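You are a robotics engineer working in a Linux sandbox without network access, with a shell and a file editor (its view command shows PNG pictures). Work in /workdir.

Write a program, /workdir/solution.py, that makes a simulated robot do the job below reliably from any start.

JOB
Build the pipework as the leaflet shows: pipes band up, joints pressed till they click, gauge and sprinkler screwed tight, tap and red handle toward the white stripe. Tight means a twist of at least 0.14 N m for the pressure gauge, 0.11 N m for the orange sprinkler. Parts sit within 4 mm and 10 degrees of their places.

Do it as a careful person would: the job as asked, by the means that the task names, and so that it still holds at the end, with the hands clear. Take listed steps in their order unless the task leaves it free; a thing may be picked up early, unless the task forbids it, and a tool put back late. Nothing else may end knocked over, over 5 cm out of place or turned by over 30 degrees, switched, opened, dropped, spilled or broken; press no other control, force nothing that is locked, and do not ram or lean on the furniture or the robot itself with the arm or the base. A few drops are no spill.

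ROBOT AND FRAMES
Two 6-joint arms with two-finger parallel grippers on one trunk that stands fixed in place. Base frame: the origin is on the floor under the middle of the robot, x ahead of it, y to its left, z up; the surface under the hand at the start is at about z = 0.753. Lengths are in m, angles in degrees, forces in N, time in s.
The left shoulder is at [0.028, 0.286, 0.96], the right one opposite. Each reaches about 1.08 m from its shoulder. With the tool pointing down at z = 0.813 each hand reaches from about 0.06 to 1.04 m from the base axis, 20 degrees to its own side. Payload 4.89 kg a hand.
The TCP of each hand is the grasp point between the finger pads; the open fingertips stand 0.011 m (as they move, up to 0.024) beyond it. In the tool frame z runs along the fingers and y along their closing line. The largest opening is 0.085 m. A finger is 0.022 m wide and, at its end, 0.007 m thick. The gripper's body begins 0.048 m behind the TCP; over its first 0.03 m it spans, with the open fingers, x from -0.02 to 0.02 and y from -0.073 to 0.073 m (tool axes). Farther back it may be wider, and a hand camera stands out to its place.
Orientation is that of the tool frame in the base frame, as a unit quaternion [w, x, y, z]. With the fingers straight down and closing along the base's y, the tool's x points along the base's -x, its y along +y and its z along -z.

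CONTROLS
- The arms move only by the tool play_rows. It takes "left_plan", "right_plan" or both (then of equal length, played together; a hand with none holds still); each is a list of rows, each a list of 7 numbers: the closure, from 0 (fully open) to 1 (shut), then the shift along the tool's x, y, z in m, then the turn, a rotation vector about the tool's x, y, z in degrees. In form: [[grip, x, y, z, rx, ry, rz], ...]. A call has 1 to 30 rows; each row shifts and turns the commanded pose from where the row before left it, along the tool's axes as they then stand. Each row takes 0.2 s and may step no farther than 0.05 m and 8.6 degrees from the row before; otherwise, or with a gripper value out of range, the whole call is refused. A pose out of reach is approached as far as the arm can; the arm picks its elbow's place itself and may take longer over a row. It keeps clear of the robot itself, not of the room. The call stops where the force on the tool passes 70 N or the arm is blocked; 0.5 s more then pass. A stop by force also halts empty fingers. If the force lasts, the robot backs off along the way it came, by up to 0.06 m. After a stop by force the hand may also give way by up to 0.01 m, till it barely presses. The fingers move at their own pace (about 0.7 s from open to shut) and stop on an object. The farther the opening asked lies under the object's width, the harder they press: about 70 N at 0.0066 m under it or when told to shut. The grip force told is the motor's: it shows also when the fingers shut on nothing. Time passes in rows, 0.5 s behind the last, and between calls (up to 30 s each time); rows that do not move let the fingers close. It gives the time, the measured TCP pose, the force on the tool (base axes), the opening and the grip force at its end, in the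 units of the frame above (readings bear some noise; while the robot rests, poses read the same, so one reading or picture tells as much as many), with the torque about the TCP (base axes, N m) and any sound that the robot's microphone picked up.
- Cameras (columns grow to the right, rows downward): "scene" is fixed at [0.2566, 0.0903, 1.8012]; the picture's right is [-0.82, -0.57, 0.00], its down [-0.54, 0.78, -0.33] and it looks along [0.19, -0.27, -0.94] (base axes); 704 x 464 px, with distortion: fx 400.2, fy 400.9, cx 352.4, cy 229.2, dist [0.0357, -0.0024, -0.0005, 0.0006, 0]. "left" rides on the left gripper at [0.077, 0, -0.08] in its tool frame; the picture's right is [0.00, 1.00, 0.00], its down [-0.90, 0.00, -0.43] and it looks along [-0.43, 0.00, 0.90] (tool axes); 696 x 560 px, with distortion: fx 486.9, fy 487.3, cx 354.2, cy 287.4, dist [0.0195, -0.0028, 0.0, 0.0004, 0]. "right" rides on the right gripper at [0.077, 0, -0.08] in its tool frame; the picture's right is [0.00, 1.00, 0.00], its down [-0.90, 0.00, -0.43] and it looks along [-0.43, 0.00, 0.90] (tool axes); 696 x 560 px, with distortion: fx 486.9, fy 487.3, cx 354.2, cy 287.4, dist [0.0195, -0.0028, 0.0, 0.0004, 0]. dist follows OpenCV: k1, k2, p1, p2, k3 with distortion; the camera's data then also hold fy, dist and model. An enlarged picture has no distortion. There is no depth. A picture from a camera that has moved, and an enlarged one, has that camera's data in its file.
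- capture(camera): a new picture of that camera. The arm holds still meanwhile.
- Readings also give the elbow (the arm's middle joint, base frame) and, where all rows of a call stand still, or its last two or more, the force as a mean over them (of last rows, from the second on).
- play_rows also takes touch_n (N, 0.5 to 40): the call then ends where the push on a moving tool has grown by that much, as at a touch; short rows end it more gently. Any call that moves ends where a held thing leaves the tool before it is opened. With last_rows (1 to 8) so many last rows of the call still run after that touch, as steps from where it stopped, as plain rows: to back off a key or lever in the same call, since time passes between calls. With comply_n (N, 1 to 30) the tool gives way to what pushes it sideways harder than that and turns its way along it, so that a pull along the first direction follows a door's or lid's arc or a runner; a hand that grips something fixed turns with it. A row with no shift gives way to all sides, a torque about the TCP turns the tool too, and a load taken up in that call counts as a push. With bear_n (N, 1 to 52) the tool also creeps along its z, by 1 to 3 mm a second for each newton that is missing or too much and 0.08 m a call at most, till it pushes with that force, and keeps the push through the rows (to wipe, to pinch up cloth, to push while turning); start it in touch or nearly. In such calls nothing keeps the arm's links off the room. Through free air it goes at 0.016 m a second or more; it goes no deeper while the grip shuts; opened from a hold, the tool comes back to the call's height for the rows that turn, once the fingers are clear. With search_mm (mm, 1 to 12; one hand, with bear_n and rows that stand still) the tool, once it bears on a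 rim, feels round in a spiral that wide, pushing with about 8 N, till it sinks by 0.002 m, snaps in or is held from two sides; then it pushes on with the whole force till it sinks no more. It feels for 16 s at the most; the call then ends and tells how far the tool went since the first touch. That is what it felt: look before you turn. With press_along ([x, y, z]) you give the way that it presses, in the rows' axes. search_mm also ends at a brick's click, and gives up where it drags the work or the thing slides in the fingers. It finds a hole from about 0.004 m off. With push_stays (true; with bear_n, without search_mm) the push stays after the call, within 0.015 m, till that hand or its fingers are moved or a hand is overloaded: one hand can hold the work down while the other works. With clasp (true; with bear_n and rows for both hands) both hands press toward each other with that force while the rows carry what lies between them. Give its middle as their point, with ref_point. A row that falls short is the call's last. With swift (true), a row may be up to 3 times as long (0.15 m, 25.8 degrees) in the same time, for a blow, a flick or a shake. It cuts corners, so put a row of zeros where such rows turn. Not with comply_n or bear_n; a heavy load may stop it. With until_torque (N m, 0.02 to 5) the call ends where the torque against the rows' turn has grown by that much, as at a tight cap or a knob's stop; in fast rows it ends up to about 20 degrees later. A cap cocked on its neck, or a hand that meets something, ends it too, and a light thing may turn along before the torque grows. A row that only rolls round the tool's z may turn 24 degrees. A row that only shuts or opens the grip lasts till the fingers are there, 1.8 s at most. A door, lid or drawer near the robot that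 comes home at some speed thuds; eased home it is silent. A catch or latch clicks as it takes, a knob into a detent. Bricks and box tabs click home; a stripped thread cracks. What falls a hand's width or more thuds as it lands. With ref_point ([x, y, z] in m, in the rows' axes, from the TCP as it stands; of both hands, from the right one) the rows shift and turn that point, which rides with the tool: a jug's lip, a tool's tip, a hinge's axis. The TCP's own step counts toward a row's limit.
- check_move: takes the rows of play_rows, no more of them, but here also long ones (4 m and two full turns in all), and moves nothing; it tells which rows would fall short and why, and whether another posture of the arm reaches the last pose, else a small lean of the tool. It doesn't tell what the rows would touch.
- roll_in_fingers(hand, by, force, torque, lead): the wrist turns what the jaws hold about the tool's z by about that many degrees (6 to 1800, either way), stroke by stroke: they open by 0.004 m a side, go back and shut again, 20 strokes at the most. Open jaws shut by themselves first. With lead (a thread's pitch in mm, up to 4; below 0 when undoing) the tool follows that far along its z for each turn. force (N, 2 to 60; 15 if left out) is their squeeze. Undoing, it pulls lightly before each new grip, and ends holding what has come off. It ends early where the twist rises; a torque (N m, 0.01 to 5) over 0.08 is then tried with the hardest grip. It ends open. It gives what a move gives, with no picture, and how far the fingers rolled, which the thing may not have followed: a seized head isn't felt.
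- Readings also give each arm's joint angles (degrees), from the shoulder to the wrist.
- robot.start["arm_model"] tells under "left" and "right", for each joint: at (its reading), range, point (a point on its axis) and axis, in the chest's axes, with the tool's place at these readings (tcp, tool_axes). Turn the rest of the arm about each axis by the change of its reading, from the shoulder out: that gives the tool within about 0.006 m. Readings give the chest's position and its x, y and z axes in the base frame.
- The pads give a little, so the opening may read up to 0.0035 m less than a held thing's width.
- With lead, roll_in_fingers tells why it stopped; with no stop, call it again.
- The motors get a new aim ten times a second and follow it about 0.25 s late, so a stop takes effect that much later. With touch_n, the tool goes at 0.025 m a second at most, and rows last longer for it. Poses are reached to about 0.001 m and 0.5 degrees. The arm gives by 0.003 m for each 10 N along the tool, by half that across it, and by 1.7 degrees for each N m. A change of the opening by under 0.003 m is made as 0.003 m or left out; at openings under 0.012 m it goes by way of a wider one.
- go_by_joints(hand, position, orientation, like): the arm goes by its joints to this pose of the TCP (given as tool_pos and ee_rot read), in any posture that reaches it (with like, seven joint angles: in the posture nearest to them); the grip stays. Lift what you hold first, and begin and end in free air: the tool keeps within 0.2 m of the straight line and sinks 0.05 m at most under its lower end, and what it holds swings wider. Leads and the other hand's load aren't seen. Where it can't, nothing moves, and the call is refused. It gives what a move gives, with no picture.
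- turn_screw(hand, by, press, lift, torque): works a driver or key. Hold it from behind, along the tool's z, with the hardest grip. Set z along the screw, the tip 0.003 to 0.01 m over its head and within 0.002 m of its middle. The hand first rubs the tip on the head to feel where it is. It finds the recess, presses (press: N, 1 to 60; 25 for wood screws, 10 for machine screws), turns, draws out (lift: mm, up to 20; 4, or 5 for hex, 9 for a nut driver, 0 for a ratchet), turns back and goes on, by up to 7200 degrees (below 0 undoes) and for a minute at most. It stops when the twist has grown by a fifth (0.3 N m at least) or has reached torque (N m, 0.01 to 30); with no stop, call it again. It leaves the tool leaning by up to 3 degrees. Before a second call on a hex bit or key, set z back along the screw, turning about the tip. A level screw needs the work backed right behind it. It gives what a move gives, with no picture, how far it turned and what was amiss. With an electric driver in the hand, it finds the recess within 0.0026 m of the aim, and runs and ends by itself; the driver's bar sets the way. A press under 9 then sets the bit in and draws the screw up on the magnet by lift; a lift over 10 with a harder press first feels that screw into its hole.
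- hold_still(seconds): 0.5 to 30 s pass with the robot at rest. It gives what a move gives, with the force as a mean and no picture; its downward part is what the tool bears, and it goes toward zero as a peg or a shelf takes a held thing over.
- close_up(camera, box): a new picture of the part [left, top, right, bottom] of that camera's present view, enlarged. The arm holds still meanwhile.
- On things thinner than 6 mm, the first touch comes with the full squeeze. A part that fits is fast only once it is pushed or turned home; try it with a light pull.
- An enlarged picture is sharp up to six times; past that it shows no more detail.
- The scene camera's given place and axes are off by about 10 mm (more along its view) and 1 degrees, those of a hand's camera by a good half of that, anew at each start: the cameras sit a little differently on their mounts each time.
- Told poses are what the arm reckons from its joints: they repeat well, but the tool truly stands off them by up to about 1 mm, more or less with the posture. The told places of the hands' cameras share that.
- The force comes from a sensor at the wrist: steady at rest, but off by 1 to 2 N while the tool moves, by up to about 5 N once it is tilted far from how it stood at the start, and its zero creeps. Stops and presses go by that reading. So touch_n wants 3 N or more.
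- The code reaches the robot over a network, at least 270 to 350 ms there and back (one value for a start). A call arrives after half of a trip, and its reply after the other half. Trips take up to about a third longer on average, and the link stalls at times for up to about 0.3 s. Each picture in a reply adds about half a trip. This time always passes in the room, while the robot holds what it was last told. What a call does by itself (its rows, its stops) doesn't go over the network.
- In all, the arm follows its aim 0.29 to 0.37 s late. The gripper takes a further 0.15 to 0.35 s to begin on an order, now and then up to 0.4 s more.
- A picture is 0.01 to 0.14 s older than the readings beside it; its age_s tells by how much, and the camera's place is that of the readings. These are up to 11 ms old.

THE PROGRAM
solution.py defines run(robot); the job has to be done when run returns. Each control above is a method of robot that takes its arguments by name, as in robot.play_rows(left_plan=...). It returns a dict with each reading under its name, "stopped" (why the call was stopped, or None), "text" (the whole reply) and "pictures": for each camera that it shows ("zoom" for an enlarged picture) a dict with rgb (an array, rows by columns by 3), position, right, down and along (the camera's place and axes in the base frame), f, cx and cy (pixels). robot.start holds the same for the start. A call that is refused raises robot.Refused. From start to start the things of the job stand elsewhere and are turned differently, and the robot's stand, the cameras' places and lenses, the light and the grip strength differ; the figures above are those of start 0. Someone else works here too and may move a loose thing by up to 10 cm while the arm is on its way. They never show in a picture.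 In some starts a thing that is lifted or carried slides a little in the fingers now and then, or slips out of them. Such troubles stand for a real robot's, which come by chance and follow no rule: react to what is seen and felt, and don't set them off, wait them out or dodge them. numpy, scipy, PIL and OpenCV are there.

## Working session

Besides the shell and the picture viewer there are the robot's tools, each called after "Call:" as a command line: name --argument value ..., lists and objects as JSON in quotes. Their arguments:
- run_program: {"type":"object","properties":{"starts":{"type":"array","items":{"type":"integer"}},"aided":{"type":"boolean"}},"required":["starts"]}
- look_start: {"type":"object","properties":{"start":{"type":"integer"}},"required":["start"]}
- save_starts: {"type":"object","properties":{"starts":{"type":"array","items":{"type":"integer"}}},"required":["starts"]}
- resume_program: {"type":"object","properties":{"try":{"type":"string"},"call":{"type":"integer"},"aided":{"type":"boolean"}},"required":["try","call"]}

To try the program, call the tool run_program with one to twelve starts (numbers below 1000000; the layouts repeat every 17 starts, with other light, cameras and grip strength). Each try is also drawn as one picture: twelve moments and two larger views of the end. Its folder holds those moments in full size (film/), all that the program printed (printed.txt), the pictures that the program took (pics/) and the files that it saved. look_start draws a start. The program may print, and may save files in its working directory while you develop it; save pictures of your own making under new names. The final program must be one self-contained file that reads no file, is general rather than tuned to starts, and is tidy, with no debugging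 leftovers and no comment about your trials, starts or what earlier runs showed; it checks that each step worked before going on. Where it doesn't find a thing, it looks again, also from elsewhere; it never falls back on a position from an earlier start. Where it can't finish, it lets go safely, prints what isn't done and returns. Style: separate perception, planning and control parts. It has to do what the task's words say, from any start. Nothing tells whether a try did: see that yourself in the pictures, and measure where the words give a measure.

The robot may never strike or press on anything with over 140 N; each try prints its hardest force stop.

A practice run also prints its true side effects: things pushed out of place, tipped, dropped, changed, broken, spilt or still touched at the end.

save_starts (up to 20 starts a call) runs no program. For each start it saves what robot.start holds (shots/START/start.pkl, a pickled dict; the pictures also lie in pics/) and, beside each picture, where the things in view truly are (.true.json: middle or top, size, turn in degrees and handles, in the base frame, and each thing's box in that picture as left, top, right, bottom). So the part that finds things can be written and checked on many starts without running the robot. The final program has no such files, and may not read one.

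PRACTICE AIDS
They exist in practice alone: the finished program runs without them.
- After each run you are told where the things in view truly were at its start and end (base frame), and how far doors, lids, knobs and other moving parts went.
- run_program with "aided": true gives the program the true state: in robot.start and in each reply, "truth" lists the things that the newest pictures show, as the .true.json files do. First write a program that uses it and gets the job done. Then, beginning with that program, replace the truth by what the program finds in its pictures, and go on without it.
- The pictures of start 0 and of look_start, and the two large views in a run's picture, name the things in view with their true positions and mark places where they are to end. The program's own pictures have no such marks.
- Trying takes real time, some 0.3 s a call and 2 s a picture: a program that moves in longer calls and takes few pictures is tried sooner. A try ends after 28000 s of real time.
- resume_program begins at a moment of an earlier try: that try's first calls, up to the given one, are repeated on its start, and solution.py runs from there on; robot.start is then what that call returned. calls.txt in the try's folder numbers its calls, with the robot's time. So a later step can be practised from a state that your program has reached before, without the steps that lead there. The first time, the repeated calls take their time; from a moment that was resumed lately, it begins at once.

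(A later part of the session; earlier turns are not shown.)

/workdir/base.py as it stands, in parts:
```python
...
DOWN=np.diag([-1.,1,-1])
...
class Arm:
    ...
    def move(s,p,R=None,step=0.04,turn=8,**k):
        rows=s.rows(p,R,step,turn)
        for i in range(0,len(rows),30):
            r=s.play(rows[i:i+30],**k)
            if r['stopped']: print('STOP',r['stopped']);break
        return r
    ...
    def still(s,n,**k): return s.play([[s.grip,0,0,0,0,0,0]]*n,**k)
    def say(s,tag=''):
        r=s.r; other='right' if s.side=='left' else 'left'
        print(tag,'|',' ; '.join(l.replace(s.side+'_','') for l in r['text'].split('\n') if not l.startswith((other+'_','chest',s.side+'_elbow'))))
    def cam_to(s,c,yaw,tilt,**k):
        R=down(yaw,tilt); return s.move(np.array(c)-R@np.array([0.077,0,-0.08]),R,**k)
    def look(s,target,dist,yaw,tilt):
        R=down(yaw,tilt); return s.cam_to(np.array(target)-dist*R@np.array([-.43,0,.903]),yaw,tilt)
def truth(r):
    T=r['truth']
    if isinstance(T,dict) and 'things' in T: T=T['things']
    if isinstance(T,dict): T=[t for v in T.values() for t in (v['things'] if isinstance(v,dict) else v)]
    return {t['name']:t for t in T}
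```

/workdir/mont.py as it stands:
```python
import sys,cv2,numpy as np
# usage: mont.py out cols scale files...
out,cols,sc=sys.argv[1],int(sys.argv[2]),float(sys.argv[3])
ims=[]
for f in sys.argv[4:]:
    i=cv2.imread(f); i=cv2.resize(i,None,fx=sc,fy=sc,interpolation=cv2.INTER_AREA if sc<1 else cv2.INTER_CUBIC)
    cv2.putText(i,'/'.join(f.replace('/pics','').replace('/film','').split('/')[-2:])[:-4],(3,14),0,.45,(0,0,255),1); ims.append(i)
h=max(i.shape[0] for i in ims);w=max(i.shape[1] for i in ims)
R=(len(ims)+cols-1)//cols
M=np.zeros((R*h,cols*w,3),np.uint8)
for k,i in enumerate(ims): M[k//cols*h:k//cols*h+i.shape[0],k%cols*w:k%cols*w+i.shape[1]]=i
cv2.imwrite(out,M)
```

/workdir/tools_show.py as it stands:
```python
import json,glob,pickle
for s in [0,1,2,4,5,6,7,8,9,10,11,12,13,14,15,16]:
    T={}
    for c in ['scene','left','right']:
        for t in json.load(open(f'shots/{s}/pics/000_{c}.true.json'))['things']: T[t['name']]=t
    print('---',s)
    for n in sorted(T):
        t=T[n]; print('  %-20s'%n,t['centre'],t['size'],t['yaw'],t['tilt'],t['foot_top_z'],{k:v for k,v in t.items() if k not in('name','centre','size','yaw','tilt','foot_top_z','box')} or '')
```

View /workdir/v/a.jpg

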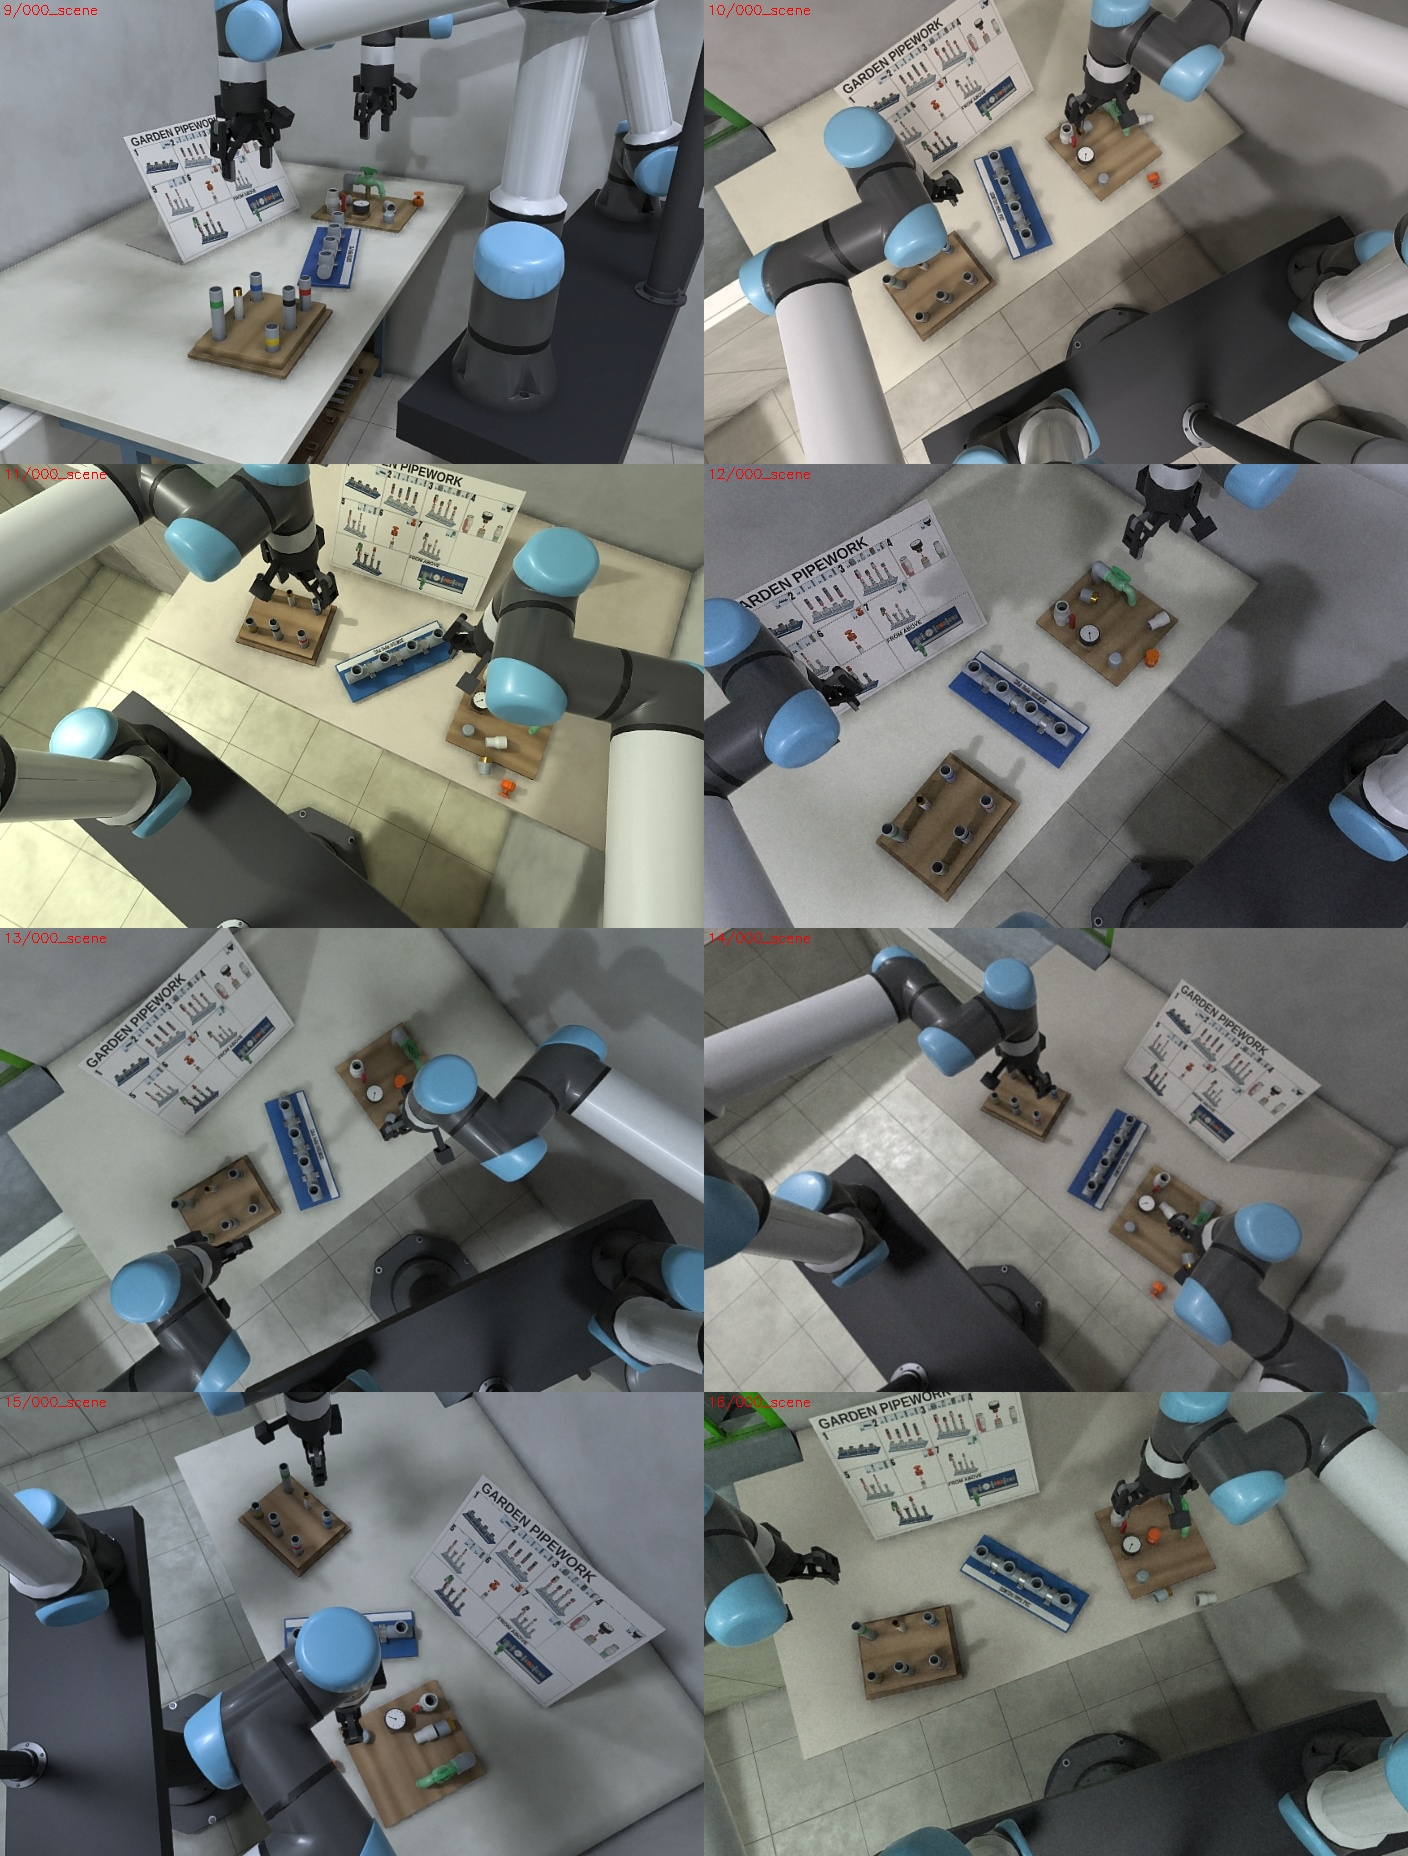

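Call:
run_program --starts '[2]' --aided true

```text
start 2: the program ran to its end; ended at 15 s after 12 calls; force stops 0; side effects: none; picture: runs/003_start2/film.png
truly, at the start (base frame, m): pipe header middle [0.482, 0.054, 0.787], turned 78.0 degrees; red-banded pipe middle [0.455, 0.28, 0.807], turned -65.0 degrees; white stop valve middle [0.611, -0.171, 0.8], turned -82.0 degrees; yellow-banded pipe middle [0.394, 0.407, 0.797], turned -65.0 degrees; elbow tap middle [0.6, -0.308, 0.821], turned -82.0 degrees; blue-banded pipe middle [0.545, 0.323, 0.802], turned -65.0 degrees; threaded socket middle [0.63, -0.239, 0.786], turned -82.0 degrees; pressure gauge middle [0.541, -0.18, 0.787], turned -82.0 degrees; green-banded pipe middle [0.485, 0.45, 0.822], turned -65.0 degrees; white reducer middle [0.496, -0.244, 0.78], turned 165.0 degrees; thin riser pipe middle [0.515, 0.386, 0.804], turned -65.0 degrees; orange sprinkler middle [0.501, -0.349, 0.785], turned 157.0 degrees; black-banded pipe middle [0.424, 0.343, 0.814], turned -65.0 degrees; pipe end cap middle [0.467, -0.19, 0.78], turned -82.0 degrees; pipe board middle [0.47, 0.365, 0.769], turned -65.0 degrees; fittings board middle [0.555, -0.249, 0.781], turned -82.0 degrees
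truly, at the end (base frame, m): pipe header middle [0.482, 0.054, 0.787], turned 78.0 degrees; red-banded pipe middle [0.455, 0.28, 0.807], turned -65.0 degrees; white stop valve middle [0.611, -0.171, 0.8], turned -82.0 degrees; yellow-banded pipe middle [0.394, 0.407, 0.797], turned -65.0 degrees; elbow tap middle [0.6, -0.308, 0.821], turned -82.0 degrees; blue-banded pipe middle [0.545, 0.323, 0.802], turned -65.0 degrees; threaded socket middle [0.63, -0.239, 0.786], turned -82.0 degrees; pressure gauge middle [0.541, -0.18, 0.787], turned -82.0 degrees; green-banded pipe middle [0.485, 0.45, 0.822], turned -65.0 degrees; white reducer middle [0.496, -0.244, 0.78], turned 165.0 degrees; thin riser pipe middle [0.515, 0.386, 0.804], turned -65.0 degrees; orange sprinkler middle [0.501, -0.349, 0.785], turned 157.0 degrees; black-banded pipe middle [0.424, 0.343, 0.814], turned -65.0 degrees; pipe end cap middle [0.467, -0.19, 0.78], turned -82.0 degrees; pipework leaflet middle [0.824, 0.103, 0.888], turned -74.0 degrees; fittings board middle [0.555, -0.249, 0.781], turned -82.0 degrees
0.821], 'size': [0.03, 0.126, 0.081], 'yaw': -82.0, 'tilt': 1, 'foot_top_z': [0.779, 0.862]}, {'name': 'blue-banded pipe', 'centre': [0.545, 0.323, 0.802], 'size': [0.022, 0.021, 0.07], 'yaw': -65.0, 'tilt': 0, 'foot_top_z': [0.767, 0.837]}, {'name': 'threaded socket', 'centre': [0.63, -0.239, 0.786], 'size': [0.031, 0.03, 0.038], 'yaw': -82.0, 'tilt': 0, 'foot_top_z': [0.767, 0.805]}, {'name': 'pressure gauge', 'centre': [0.541, -0.18, 0.787], 'size': [0.045, 0.044, 0.039], 'yaw': -82.0, 'tilt': 0, 'foot_top_z': [0.767, 0.806]}, {'name': 'green-banded pipe', 'centre': [0.485, 0.45, 0.822], 'size': [0.022, 0.021, 0.11], 'yaw': -65.0, 'tilt': 0, 'foot_top_z': [0.767, 0.877]}, {'name':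 'white reducer', 'centre': [0.496, -0.244, 0.78], 'size': [0.029, 0.028, 0.044], 'yaw': 165.0, 'tilt': 97, 'foot_top_z': [0.764, 0.797]}, {'name': 'thin riser pipe', 'centre': [0.515, 0.386, 0.804], 'size': [0.016, 0.016, 0.075], 'yaw': -65.0, 'tilt': 0, 'foot_top_z': [0.767, 0.842]}, {'name': 'orange sprinkler', 'centre': [0.501, -0.349, 0.785], 'size': [0.03, 0.03, 0.036], 'yaw': 157.0, 'tilt': 0, 'foot_top_z': [0.767, 0.803]}, {'name': 'black-banded pipe', 'centre': [0.424, 0.343, 0.814], 'size': [0.022, 0.021, 0.095], 'yaw': -65.0, 'tilt': 0, 'foot_top_z': [0.767, 0.862]}, {'name': 'pipe end cap', 'centre': [0.467, -0.19, 0.78], 'size': [0.029, 0.028, 0.026], 'yaw': -82.0, 'tilt': 0, 'foot_top_z': [0.767, 0.793]}, {'name': 'pipework leaflet', 'centre': [0.824, 0.103, 0.888], 'size': [0.42, 0.193, 0.265], 'yaw': -74.0, 'tilt': 0, 'foot_top_z': [0.756, 1.021]}, {'name': 'fittings board', 'centre': [0.555, -0.249, 0.781], 'size': [0.22, 0.24, 0.05], 'yaw': -82.0, 'tilt': 0, 'foot_top_z': [0.756, 0.805]}], 'pictures': {}}
t: 15.0
left_tool_pos: [0.4498, 0.4494, 1.1501]
left_ee_rot: [0.0, 0.0, 1.0, 0.0]
left_force: [0.4, -0.1, -0.1]
left_mean force: [0.29, -0.08, -0.1]
left_wrist_torque: [0.01, 0.07, 0.01]
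left_width: 0.0851
left_finger_force: 0.2
left_joint angles: [-24.4, -17.0, 0.0, 103.2, 86.3, 90.0, -24.4]
left_elbow: [-0.05, 0.3621, 1.3659]
right_tool_pos: [0.5151, 0.053, 0.981]
right_ee_rot: [-0.218, 0.0, 0.976, -0.001]
right_force: [-1.2, -0.9, -1.0]
right_mean force: [-0.79, -0.6, -0.93]
right_wrist_torque: [0.08, -0.08, -0.05]
right_width: 0.0851
right_finger_force: 0.1
right_joint angles: [29.8, 34.7, 0.0, 65.9, 78.3, 77.9, 27.3]
right_elbow: [0.2657, -0.2939, 1.31]
chest position: [-0.0, -0.0001, 0.96]
chest axes: [[1.0, 0.0, 0.0], [0.0, 1.0, 0.0], [0.0, 0.0, 1.0]]
```

```bash
cd /workdir; grep -vE "^(left_|right_|chest|t:)" runs/003_start2/printed.txt | cut -c1-520; ls runs/003_start2/pics/*.png; python3 mont.py v/a.jpg 2 1 $(ls runs/003_start2/pics/*.png | tail -4)
```

```text
/workdir/runs/003_start2 2 ['Refused', 'start']
[{'name': 'pipe header', 'centre': [0.482, 0.054, 0.787], 'size': [0.3, 0.11, 0.063], 'yaw': 78.0, 'tilt': 0, 'foot_top_z': [0.756, 0.819]}, {'name': 'red-banded pipe', 'centre': [0.455, 0.28, 0.807], 'size': [0.022, 0.021, 0.08], 'yaw': -65.0, 'tilt': 0, 'foot_top_z': [0.767, 0.847]}, {'name': 'white stop valve', 'centre': [0.611, -0.171, 0.8], 'size': [0.036, 0.055, 0.062], 'yaw': -82.0, 'tilt': 0, 'foot_top_z': [0.769, 0.831]}, {'name': 'yellow-banded pipe', 'centre': [0.394, 0.407, 0.797], 'size': [0.022, 0.021
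1.1160497665405273 dict_keys(['stopped', 'text', 't', 'left_tool_pos', 'left_ee_rot', 'left_force', 'left_wrist_torque', 'left_width', 'left_finger_force', 'left_joint angles', 'left_elbow', 'right_tool_pos', 'right_ee_rot', 'right_force', 'right_wrist_torque', 'right_width', 'right_finger_force', 'right_joint angles', 'right_elbow', "left joints allow a turn about the tool's z of", 'chest position', 'chest axes', 'truth', 'pictures']) dict_keys([])
left joints allow a turn about the tool's z of: [150.0, -200.0]
0.8141653537750244 dict_keys(['stopped', 'text', 'taken', 'truth', 'pictures'])
taken
 | t: 4.3 ; tool_pos: [0.4813, -0.2492, 1.0173] ; ee_rot: [0.002, 0.001, 1.0, 0.002] ; force: [0.5, -0.1, -0.2] ; wrist_torque: [0.02, 0.07, -0.01] ; width: 0.0851 ; finger_force: 0.0 ; joint angles: [4.9, -5.2, 0.0, 113.7, 108.6, 89.9, 5.0] ; right joints allow a turn about the tool's z of: [170.0, -180.0]
 | t: 7.4 ; tool_pos: [0.588, -0.2479, 1.0261] ; ee_rot: [-0.218, 0.001, 0.976, -0.001] ; force: [-0.8, -0.6, -0.9] ; wrist_torque: [0.05, -0.04, -0.03] ; width: 0.0851 ; finger_force: 0.1 ; joint angles: [3.5, 22.6, 0.0, 76.9, 74.3, 88.7, 3.3] ; right joints allow a turn about the tool's z of: [170.0, -170.0]
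 | t: 11.3 ; tool_pos: [0.5151, 0.0531, 0.981] ; ee_rot: [-0.218, 0.0, 0.976, -0.001] ; force: [-0.7, -0.5, -0.9] ; wrist_torque: [0.03, -0.01, -0.02] ; width: 0.0851 ; finger_force: 0.0 ; joint angles: [29.8, 34.7, 0.0, 65.9, 78.3, 77.9, 27.3] ; right joints allow a turn about the tool's z of: [140.0, -200.0]
0.8121604919433594 dict_keys(['stopped', 'text', '2.25 times; it has an f, cx and cy of its own', 'truth', 'pictures'])
2.25 times; it has an f, cx and cy of its own
{'stopped': None, 'text': 'right hand would fall short: row 1, 2 (row 1: joint 6 at its end (1 is at the shoulder); short by 0.001 m and 22.0 degrees; another posture of the arm reaches the last pose)', 'right hand would fall short': 'row 1, 2 (row 1: joint 6 at its end (1 is at the shoulder); short by 0.001 m and 22.0 degrees; another posture of the arm reaches the last pose)', 'truth': [{'name': 'pipe header', 'centre': [0.482, 0.054, 0.787], 'size': [0.3, 0.11, 0.063], 'yaw': 78.0, 'tilt': 0, 'foot_top_z': [0.75
{'stopped': None, 'text': 'every row is in reach', 'every row is in reach': '', 'truth': [{'name': 'pipe header', 'centre': [0.482, 0.054, 0.787], 'size': [0.3, 0.11, 0.063], 'yaw': 78.0, 'tilt': 0, 'foot_top_z': [0.756, 0.819]}, {'name': 'red-banded pipe', 'centre': [0.455, 0.28, 0.807], 'size': [0.022, 0.021, 0.08], 'yaw': -65.0, 'tilt': 0, 'foot_top_z': [0.767, 0.847]}, {'name': 'white stop valve', 'centre': [0.611, -0.171, 0.8], 'size': [0.036, 0.055, 0.062], 'yaw': -82.0, 'tilt': 0, 'foot_top_z': [0.769, 0.831
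runs/003_start2/pics/000_left.png
runs/003_start2/pics/000_right.png
runs/003_start2/pics/000_scene.png
runs/003_start2/pics/002_left.png
runs/003_start2/pics/004_right.png
runs/003_start2/pics/007_right.png
runs/003_start2/pics/009_right.png
runs/003_start2/pics/010_zoom.png
```

View /workdir/v/a.jpg

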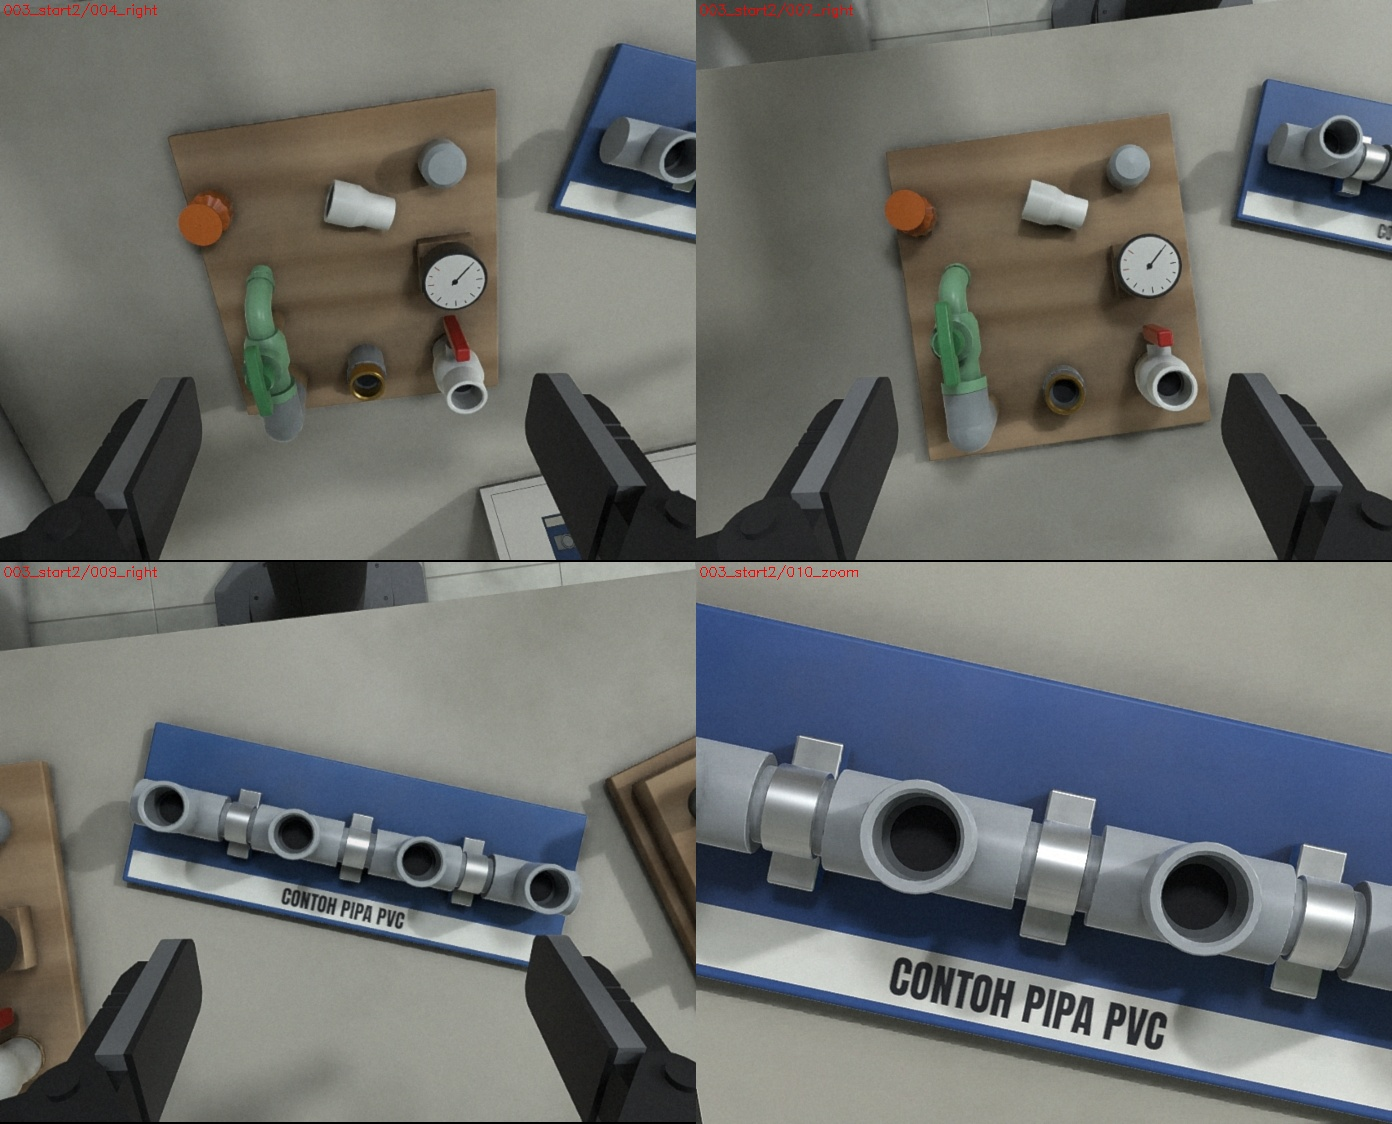

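```bash
cd /workdir; cat >> base.py <<'E'
LOG=[]
def shot(robot,arm,tag,target=None,rad=None):
    r=robot.capture(camera=arm.side) if target is None else None
    if target is not None:
        c=arm.p+arm.R@np.array([0.077,0,-0.08]);M=arm.R@np.array([[0,1,0],[-.903,0,-.43],[-.43,0,.903]]).T
        pic=robot.start['pictures'].get(arm.side) or dict(f=487,cx=350,cy=285,rgb=np.zeros((560,696)))
        q=M.T@(np.array(target)-c);u=pic['cx']+pic['f']*q[0]/q[2];v=pic['cy']+pic['f']*q[1]/q[2];h=pic['f']*rad/q[2]
        H,W=pic['rgb'].shape[:2]
        box=[int(max(0,u-h*W/H)),int(max(0,v-h)),int(min(W,u+h*W/H)),int(min(H,v+h))]
        if box[2]-box[0]<20 or box[3]-box[1]<20: return
        r=robot.close_up(camera=arm.side,box=box)
    p=list(r['pictures'].values())[0]
    LOG.append(dict(tag=tag,side=arm.side,p=arm.p,R=arm.R,w=arm.w,pic=p,truth=r.get('truth'),readings={k:v for k,v in arm.r.items() if k!='pictures'}))
    cv2.imwrite('s%02d_%s.jpg'%(len(LOG)-1,tag.replace(' ','_')),p['rgb'][...,::-1])
    return r
def dump(): pickle.dump(LOG,open('log.pkl','wb'))
E
cat base.py > solution.py; cat >> solution.py <<'E'
def run(robot):
    T=truth(robot.start)
    L=Arm(robot,'left');R=Arm(robot,'right')
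    L.move([0.45,0.55,1.15])
    H=T['pipe header']['centre']
    for yaw,tilt in ((0,25),(0,-10),(70,0),(140,10),(-70,0),(-140,10)):
        if yaw==-70: R.look(H,0.33,0,0)
        R.look(H,0.33,yaw,tilt);R.still(2)
        shot(robot,R,'header');shot(robot,R,'headerz',H,0.11)
    F=T['fittings board']['centre']
    N=['elbow tap','white stop valve','threaded socket','pressure gauge','white reducer','orange sprinkler','pipe end cap']
    for yaw,tilt,d in ((0,25,.3),(0,-20,.3),(0,-52,.33),(-60,-40,.38),(-87,-40,.38)):
        if yaw==-60: R.look(F,.38,0,-35)
        R.look(F,d,yaw,tilt);R.still(2);R.say()
        shot(robot,R,'fit')
        for n in N: shot(robot,R,n,T[n]['centre'],0.075 if 'tap' in n else 0.045)
    R.move(R.p+[0,0,0.15]);R.move([0.5,-0.4,1.15],DOWN)
    P=np.array(T['pipe board']['centre'])+[0,0,0.04]
    for yaw,tilt,d in ((0,25,.33),(90,0,.33),(-90,0,.33),(0,-20,.33),(0,-45,.36)):
        if yaw==-90: L.look(P,0.33,0,0)
        L.look(P,d,yaw,tilt);L.still(2)
        shot(robot,L,'pipes')
        for n in ('thin riser pipe','red-banded pipe'): shot(robot,L,n,T[n]['centre'],0.05)
    L.move(L.p+[0,0,0.15])
    T.update(truth(robot.capture(camera='scene')))
    L.cam_to([0.58,-0.06,1.15],0,-35);L.still(2)
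    r=shot(robot,L,'leaflet')
    for b in ([100,100,350,300],[340,100,600,300],[100,270,350,480],[340,270,600,480]):
        robot.close_up(camera='left',box=b)
    dump()
E
```

```text
(no output)
```

Call:
run_program --starts '[6]' --aided true

```text
start 6: the program ran to its end; ended at 140 s after 114 calls; force stops 0; side effects: none; picture: runs/004_start6/film.png
truly, at the start (base frame, m): pipe header middle [0.699, -0.097, 0.786], turned -33.0 degrees; red-banded pipe middle [0.609, 0.164, 0.805], turned -83.0 degrees; white stop valve middle [0.767, -0.318, 0.798], turned -87.0 degrees; yellow-banded pipe middle [0.593, 0.303, 0.795], turned -83.0 degrees; elbow tap middle [0.744, -0.454, 0.819], turned -87.0 degrees; blue-banded pipe middle [0.709, 0.175, 0.8], turned -83.0 degrees; threaded socket middle [0.78, -0.387, 0.784], turned -87.0 degrees; pressure gauge middle [0.696, -0.321, 0.786], turned -87.0 degrees; green-banded pipe middle [0.693, 0.315, 0.82], turned -83.0 degrees; white reducer middle [0.645, -0.496, 0.779], turned 127.0 degrees; thin riser pipe middle [0.701, 0.245, 0.803], turned -83.0 degrees; orange sprinkler middle [0.569, -0.433, 0.772], turned -171.0 degrees; black-banded pipe middle [0.601, 0.234, 0.813], turned -83.0 degrees; pipe end cap middle [0.622, -0.325, 0.778], turned -87.0 degrees; pipe board middle [0.651, 0.239, 0.768], turned -83.0 degrees; fittings board middle [0.705, -0.391, 0.779], turned -87.0 degrees
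truly, at the end (base frame, m): pipe header middle [0.699, -0.097, 0.786], turned -33.0 degrees; red-banded pipe middle [0.609, 0.164, 0.805], turned -83.0 degrees; white stop valve middle [0.767, -0.318, 0.798], turned -87.0 degrees; elbow tap middle [0.744, -0.454, 0.819], turned -87.0 degrees; blue-banded pipe middle [0.709, 0.175, 0.8], turned -83.0 degrees; threaded socket middle [0.78, -0.387, 0.784], turned -87.0 degrees; pressure gauge middle [0.696, -0.321, 0.786], turned -87.0 degrees; green-banded pipe middle [0.693, 0.315, 0.82], turned -83.0 degrees; white reducer middle [0.645, -0.496, 0.779], turned 127.0 degrees; thin riser pipe middle [0.701, 0.245, 0.803], turned -83.0 degrees; orange sprinkler middle [0.569, -0.433, 0.772], turned -171.0 degrees; pipe end cap middle [0.622, -0.325, 0.778], turned -87.0 degrees; fittings board middle [0.705, -0.391, 0.779], turned -87.0 degrees
 | t: 45.6 ; tool_pos: [0.7385, -0.3917, 0.9743] ; ee_rot: [-0.215, -0.001, 0.977, -0.002] ; force: [0.5, -0.5, -0.8] ; mean force: [0.46, -0.55, -1.01] ; wrist_torque: [0.1, 0.14, 0.0] ; width: 0.0853 ; finger_force: 0.1 ; joint angles: [-7.7, 42.7, 0.0, 52.7, 70.8, 93.5, -7.1] ; right joints allow a turn about the tool's z of: [180.0, -160.0]
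 | t: 55.6 ; tool_pos: [0.5903, -0.3902, 0.9407] ; ee_rot: [0.173, 0.0, 0.985, -0.001] ; force: [-1.3, 0.7, 0.2] ; mean force: [-1.13, 0.74, 0.24] ; wrist_torque: [-0.16, -0.19, -0.08] ; width: 0.0853 ; finger_force: 0.1 ; joint angles: [-13.5, 4.2, 0.0, 125.2, 148.8, 85.5, -12.7] ; right joints allow a turn about the tool's z of: [180.0, -160.0]
 | t: 63.6 ; tool_pos: [0.4972, -0.3904, 0.8647] ; ee_rot: [0.43, 0.001, 0.903, 0.001] ; force: [-2.3, 1.3, 1.7] ; mean force: [-2.14, 1.16, 1.64] ; wrist_torque: [-0.24, -0.06, -0.24] ; width: 0.0853 ; finger_force: 0.1 ; joint angles: [-25.5, 29.5, 0.0, 159.9, 237.4, 70.5, -16.5] ; right joints allow a turn about the tool's z of: [190.0, -150.0]
 | t: 75.7 ; tool_pos: [0.5864, -0.186, 0.9264] ; ee_rot: [0.299, 0.469, 0.813, -0.169] ; force: [-2.3, 1.5, -0.4] ; mean force: [-2.29, 1.41, -0.36] ; wrist_torque: [-0.26, -0.33, 0.08] ; width: 0.0853 ; finger_force: 0.0 ; joint angles: [26.1, 22.2, 0.0, 107.2, 133.1, 130.0, 84.7] ; right joints allow a turn about the tool's z of: [90.0, -260.0]
 | t: 83.7 ; tool_pos: [0.6928, -0.1563, 0.9247] ; ee_rot: [0.248, 0.645, 0.684, -0.235] ; force: [-1.4, -0.4, -0.5] ; mean force: [-1.44, -0.43, -0.44] ; wrist_torque: [-0.02, -0.19, 0.14] ; width: 0.0853 ; finger_force: 0.1 ; joint angles: [23.6, 40.9, 0.0, 70.4, 95.1, 127.0, 115.7] ; right joints allow a turn about the tool's z of: [60.0, -290.0]
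```

Call:
save_starts --starts '[17,18,20,37,1005]'

```text
shots/17: start.pkl, pics/000_scene.true.json, pics/000_right.true.json, pics/000_left.true.json
shots/18: start.pkl, pics/000_scene.true.json, pics/000_right.true.json, pics/000_left.true.json
shots/20: start.pkl, pics/000_scene.true.json, pics/000_right.true.json, pics/000_left.true.json
start 37: the simulator could not run this start; take another
shots/1005: start.pkl, pics/000_scene.true.json, pics/000_right.true.json, pics/000_left.true.json
```

```bash
cd /workdir; sed -i 's/^for s in .*/import sys\nfor s in sys.argv[1:]:/' tools_show.py; python3 tools_show.py 0 17 1 18 20 2 1005 | grep -E "^---|sprink|socket|reducer|header|fittings" | cut -c1-100; ls runs/004_start6/pics/*.png | tail -5; python3 mont.py v/a.jpg 2 1 $(ls runs/004_start6/pics/*.png | tail -4)
```

```text
--- 0
  fittings board       [0.579, -0.447, 0.778] [0.22, 0.24, 0.05] -91.0 0 [0.753, 0.802] 
  orange sprinkler     [0.506, -0.54, 0.782] [0.03, 0.03, 0.036] 158.0 0 [0.764, 0.8] 
  pipe header          [0.599, -0.173, 0.784] [0.3, 0.11, 0.063] -141.0 0 [0.753, 0.816] 
  threaded socket      [0.444, -0.379, 0.772] [0.031, 0.03, 0.038] 97.0 71 [0.751, 0.793] 
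  white reducer        [0.43, -0.41, 0.767] [0.029, 0.028, 0.044] 89.0 97 [0.746, 0.788] 
--- 17
  fittings board       [0.579, -0.447, 0.778] [0.22, 0.24, 0.05] -91.0 0 [0.753, 0.802] 
  orange sprinkler     [0.506, -0.54, 0.782] [0.03, 0.03, 0.036] 158.0 0 [0.764, 0.8] 
  pipe header          [0.599, -0.173, 0.784] [0.3, 0.11, 0.063] -141.0 0 [0.753, 0.816] 
  threaded socket      [0.449, -0.38, 0.774] [0.031, 0.03, 0.038] 96.0 60 [0.751, 0.798] 
  white reducer        [0.428, -0.443, 0.767] [0.029, 0.028, 0.044] -55.0 97 [0.744, 0.789] 
--- 1
  fittings board       [0.747, -0.179, 0.772] [0.22, 0.24, 0.05] -75.0 0 [0.747, 0.796] 
  orange sprinkler     [0.614, -0.236, 0.762] [0.03, 0.03, 0.036] 100.0 93 [0.741, 0.782] 
  pipe header          [0.665, 0.102, 0.778] [0.3, 0.11, 0.063] -87.0 0 [0.747, 0.81] 
  threaded socket      [0.763, -0.185, 0.773] [0.031, 0.03, 0.038] 180.0 90 [0.758, 0.788] 
  white reducer        [0.716, -0.277, 0.771] [0.029, 0.028, 0.044] 25.0 97 [0.755, 0.788] 
--- 18
  fittings board       [0.747, -0.179, 0.772] [0.22, 0.24, 0.05] -75.0 0 [0.747, 0.796] 
  orange sprinkler     [0.614, -0.276, 0.761] [0.03, 0.03, 0.036] -85.0 93 [0.745, 0.777] 
  pipe header          [0.665, 0.102, 0.778] [0.3, 0.11, 0.063] -87.0 0 [0.747, 0.81] 
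  threaded socket      [0.763, -0.185, 0.773] [0.031, 0.03, 0.038] 180.0 90 [0.758, 0.788] 
  white reducer        [0.716, -0.277, 0.771] [0.029, 0.028, 0.044] 25.0 97 [0.755, 0.788] 
--- 20
  fittings board       [0.534, -0.359, 0.767] [0.22, 0.24, 0.05] -95.0 0 [0.742, 0.792] 
  orange sprinkler     [0.444, -0.421, 0.771] [0.03, 0.03, 0.036] 5.0 0 [0.753, 0.789] 
  pipe header          [0.521, -0.052, 0.773] [0.3, 0.11, 0.063] 119.0 0 [0.742, 0.805] 
  threaded socket      [0.599, -0.362, 0.768] [0.031, 0.03, 0.038] 9.0 90 [0.753, 0.783] 
  white reducer        [0.374, -0.331, 0.756] [0.029, 0.028, 0.044] 165.0 97 [0.734, 0.777] 
--- 2
  fittings board       [0.555, -0.249, 0.781] [0.22, 0.24, 0.05] -82.0 0 [0.756, 0.805] 
  orange sprinkler     [0.501, -0.349, 0.785] [0.03, 0.03, 0.036] 157.0 0 [0.767, 0.803] 
  pipe header          [0.482, 0.054, 0.787] [0.3, 0.11, 0.063] 78.0 0 [0.756, 0.819] 
  threaded socket      [0.63, -0.239, 0.786] [0.031, 0.03, 0.038] -82.0 0 [0.767, 0.805] 
  white reducer        [0.496, -0.244, 0.78] [0.029, 0.028, 0.044] 165.0 97 [0.764, 0.797] 
--- 1005
  fittings board       [0.555, -0.249, 0.781] [0.22, 0.24, 0.05] -82.0 0 [0.756, 0.805] 
  orange sprinkler     [0.501, -0.349, 0.785] [0.03, 0.03, 0.036] 157.0 0 [0.767, 0.803] 
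  pipe header          [0.482, 0.054, 0.787] [0.3, 0.11, 0.063] 78.0 0 [0.756, 0.819] 
  threaded socket      [0.63, -0.239, 0.786] [0.031, 0.03, 0.038] -82.0 0 [0.767, 0.805] 
  white reducer        [0.496, -0.244, 0.78] [0.029, 0.028, 0.044] 165.0 97 [0.764, 0.797] 
runs/004_start6/pics/131_left.png
runs/004_start6/pics/133_zoom.png
runs/004_start6/pics/134_zoom.png
runs/004_start6/pics/135_zoom.png
runs/004_start6/pics/136_zoom.png
```

View /workdir/v/a.jpg

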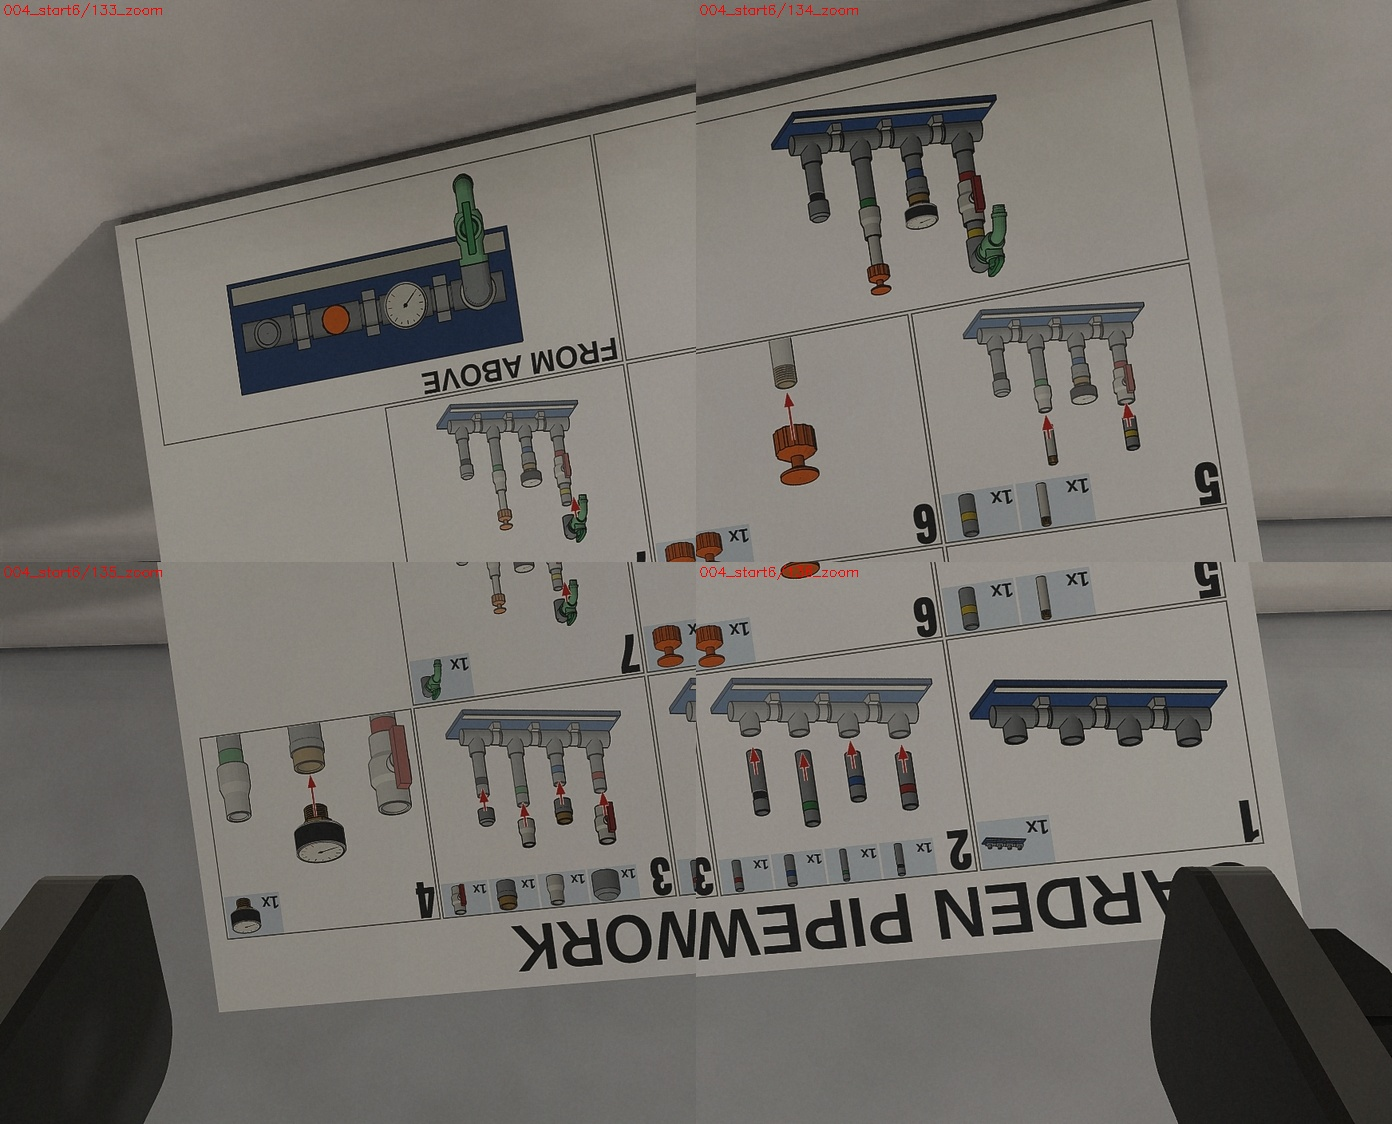

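```bash
cd /workdir; ls runs/004_start6/*.jpg | xargs -n1 basename | tr '\n' ' '; python3 - <<'E'
import cv2,glob,numpy as np
def L(i):
    f=glob.glob('/workdir/runs/004_start6/s%02d_*'%i)[0]
    im=cv2.imread(f)[::-1,::-1]; im=(255*(im/255.)**0.7).astype(np.uint8)
    im=cv2.resize(im,(480,386),interpolation=cv2.INTER_AREA);cv2.putText(im,str(i),(3,20),0,.7,(0,0,255),2);return im
cv2.imwrite('/workdir/v/a.jpg',np.vstack([np.hstack([L(i) for i in r]) for r in ([28,29,30,31],[32,33,34,35],[44,45,46,47],[48,49,37,38])]))
E
```

```text
s00_header.jpg s01_headerz.jpg s02_header.jpg s03_headerz.jpg s04_header.jpg s05_headerz.jpg s06_header.jpg s07_headerz.jpg s08_header.jpg s09_headerz.jpg s10_header.jpg s11_headerz.jpg s12_fit.jpg s13_elbow_tap.jpg s14_white_stop_valve.jpg s15_threaded_socket.jpg s16_pressure_gauge.jpg s17_white_reducer.jpg s18_orange_sprinkler.jpg s19_pipe_end_cap.jpg s20_fit.jpg s21_elbow_tap.jpg s22_white_stop_valve.jpg s23_threaded_socket.jpg s24_pressure_gauge.jpg s25_white_reducer.jpg s26_orange_sprinkler.jpg s27_pipe_end_cap.jpg s28_fit.jpg s29_elbow_tap.jpg s30_white_stop_valve.jpg s31_threaded_socket.jpg s32_pressure_gauge.jpg s33_white_reducer.jpg s34_orange_sprinkler.jpg s35_pipe_end_cap.jpg s36_fit.jpg s37_elbow_tap.jpg s38_white_stop_valve.jpg s39_threaded_socket.jpg s40_pressure_gauge.jpg s41_white_reducer.jpg s42_orange_sprinkler.jpg s43_pipe_end_cap.jpg s44_fit.jpg s45_elbow_tap.jpg s46_white_stop_valve.jpg s47_threaded_socket.jpg s48_pressure_gauge.jpg s49_white_reducer.jpg s50_orange_sprinkler.jpg s51_pipe_end_cap.jpg s52_pipes.jpg s53_thin_riser_pipe.jpg s54_red-banded_pipe.jpg s55_pipes.jpg s56_thin_riser_pipe.jpg s57_red-banded_pipe.jpg s58_pipes.jpg s59_thin_riser_pipe.jpg s60_red-banded_pipe.jpg s61_pipes.jpg s62_thin_riser_pipe.jpg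 s63_red-banded_pipe.jpg s64_pipes.jpg s65_thin_riser_pipe.jpg s66_red-banded_pipe.jpg s67_leaflet.jpg 
```

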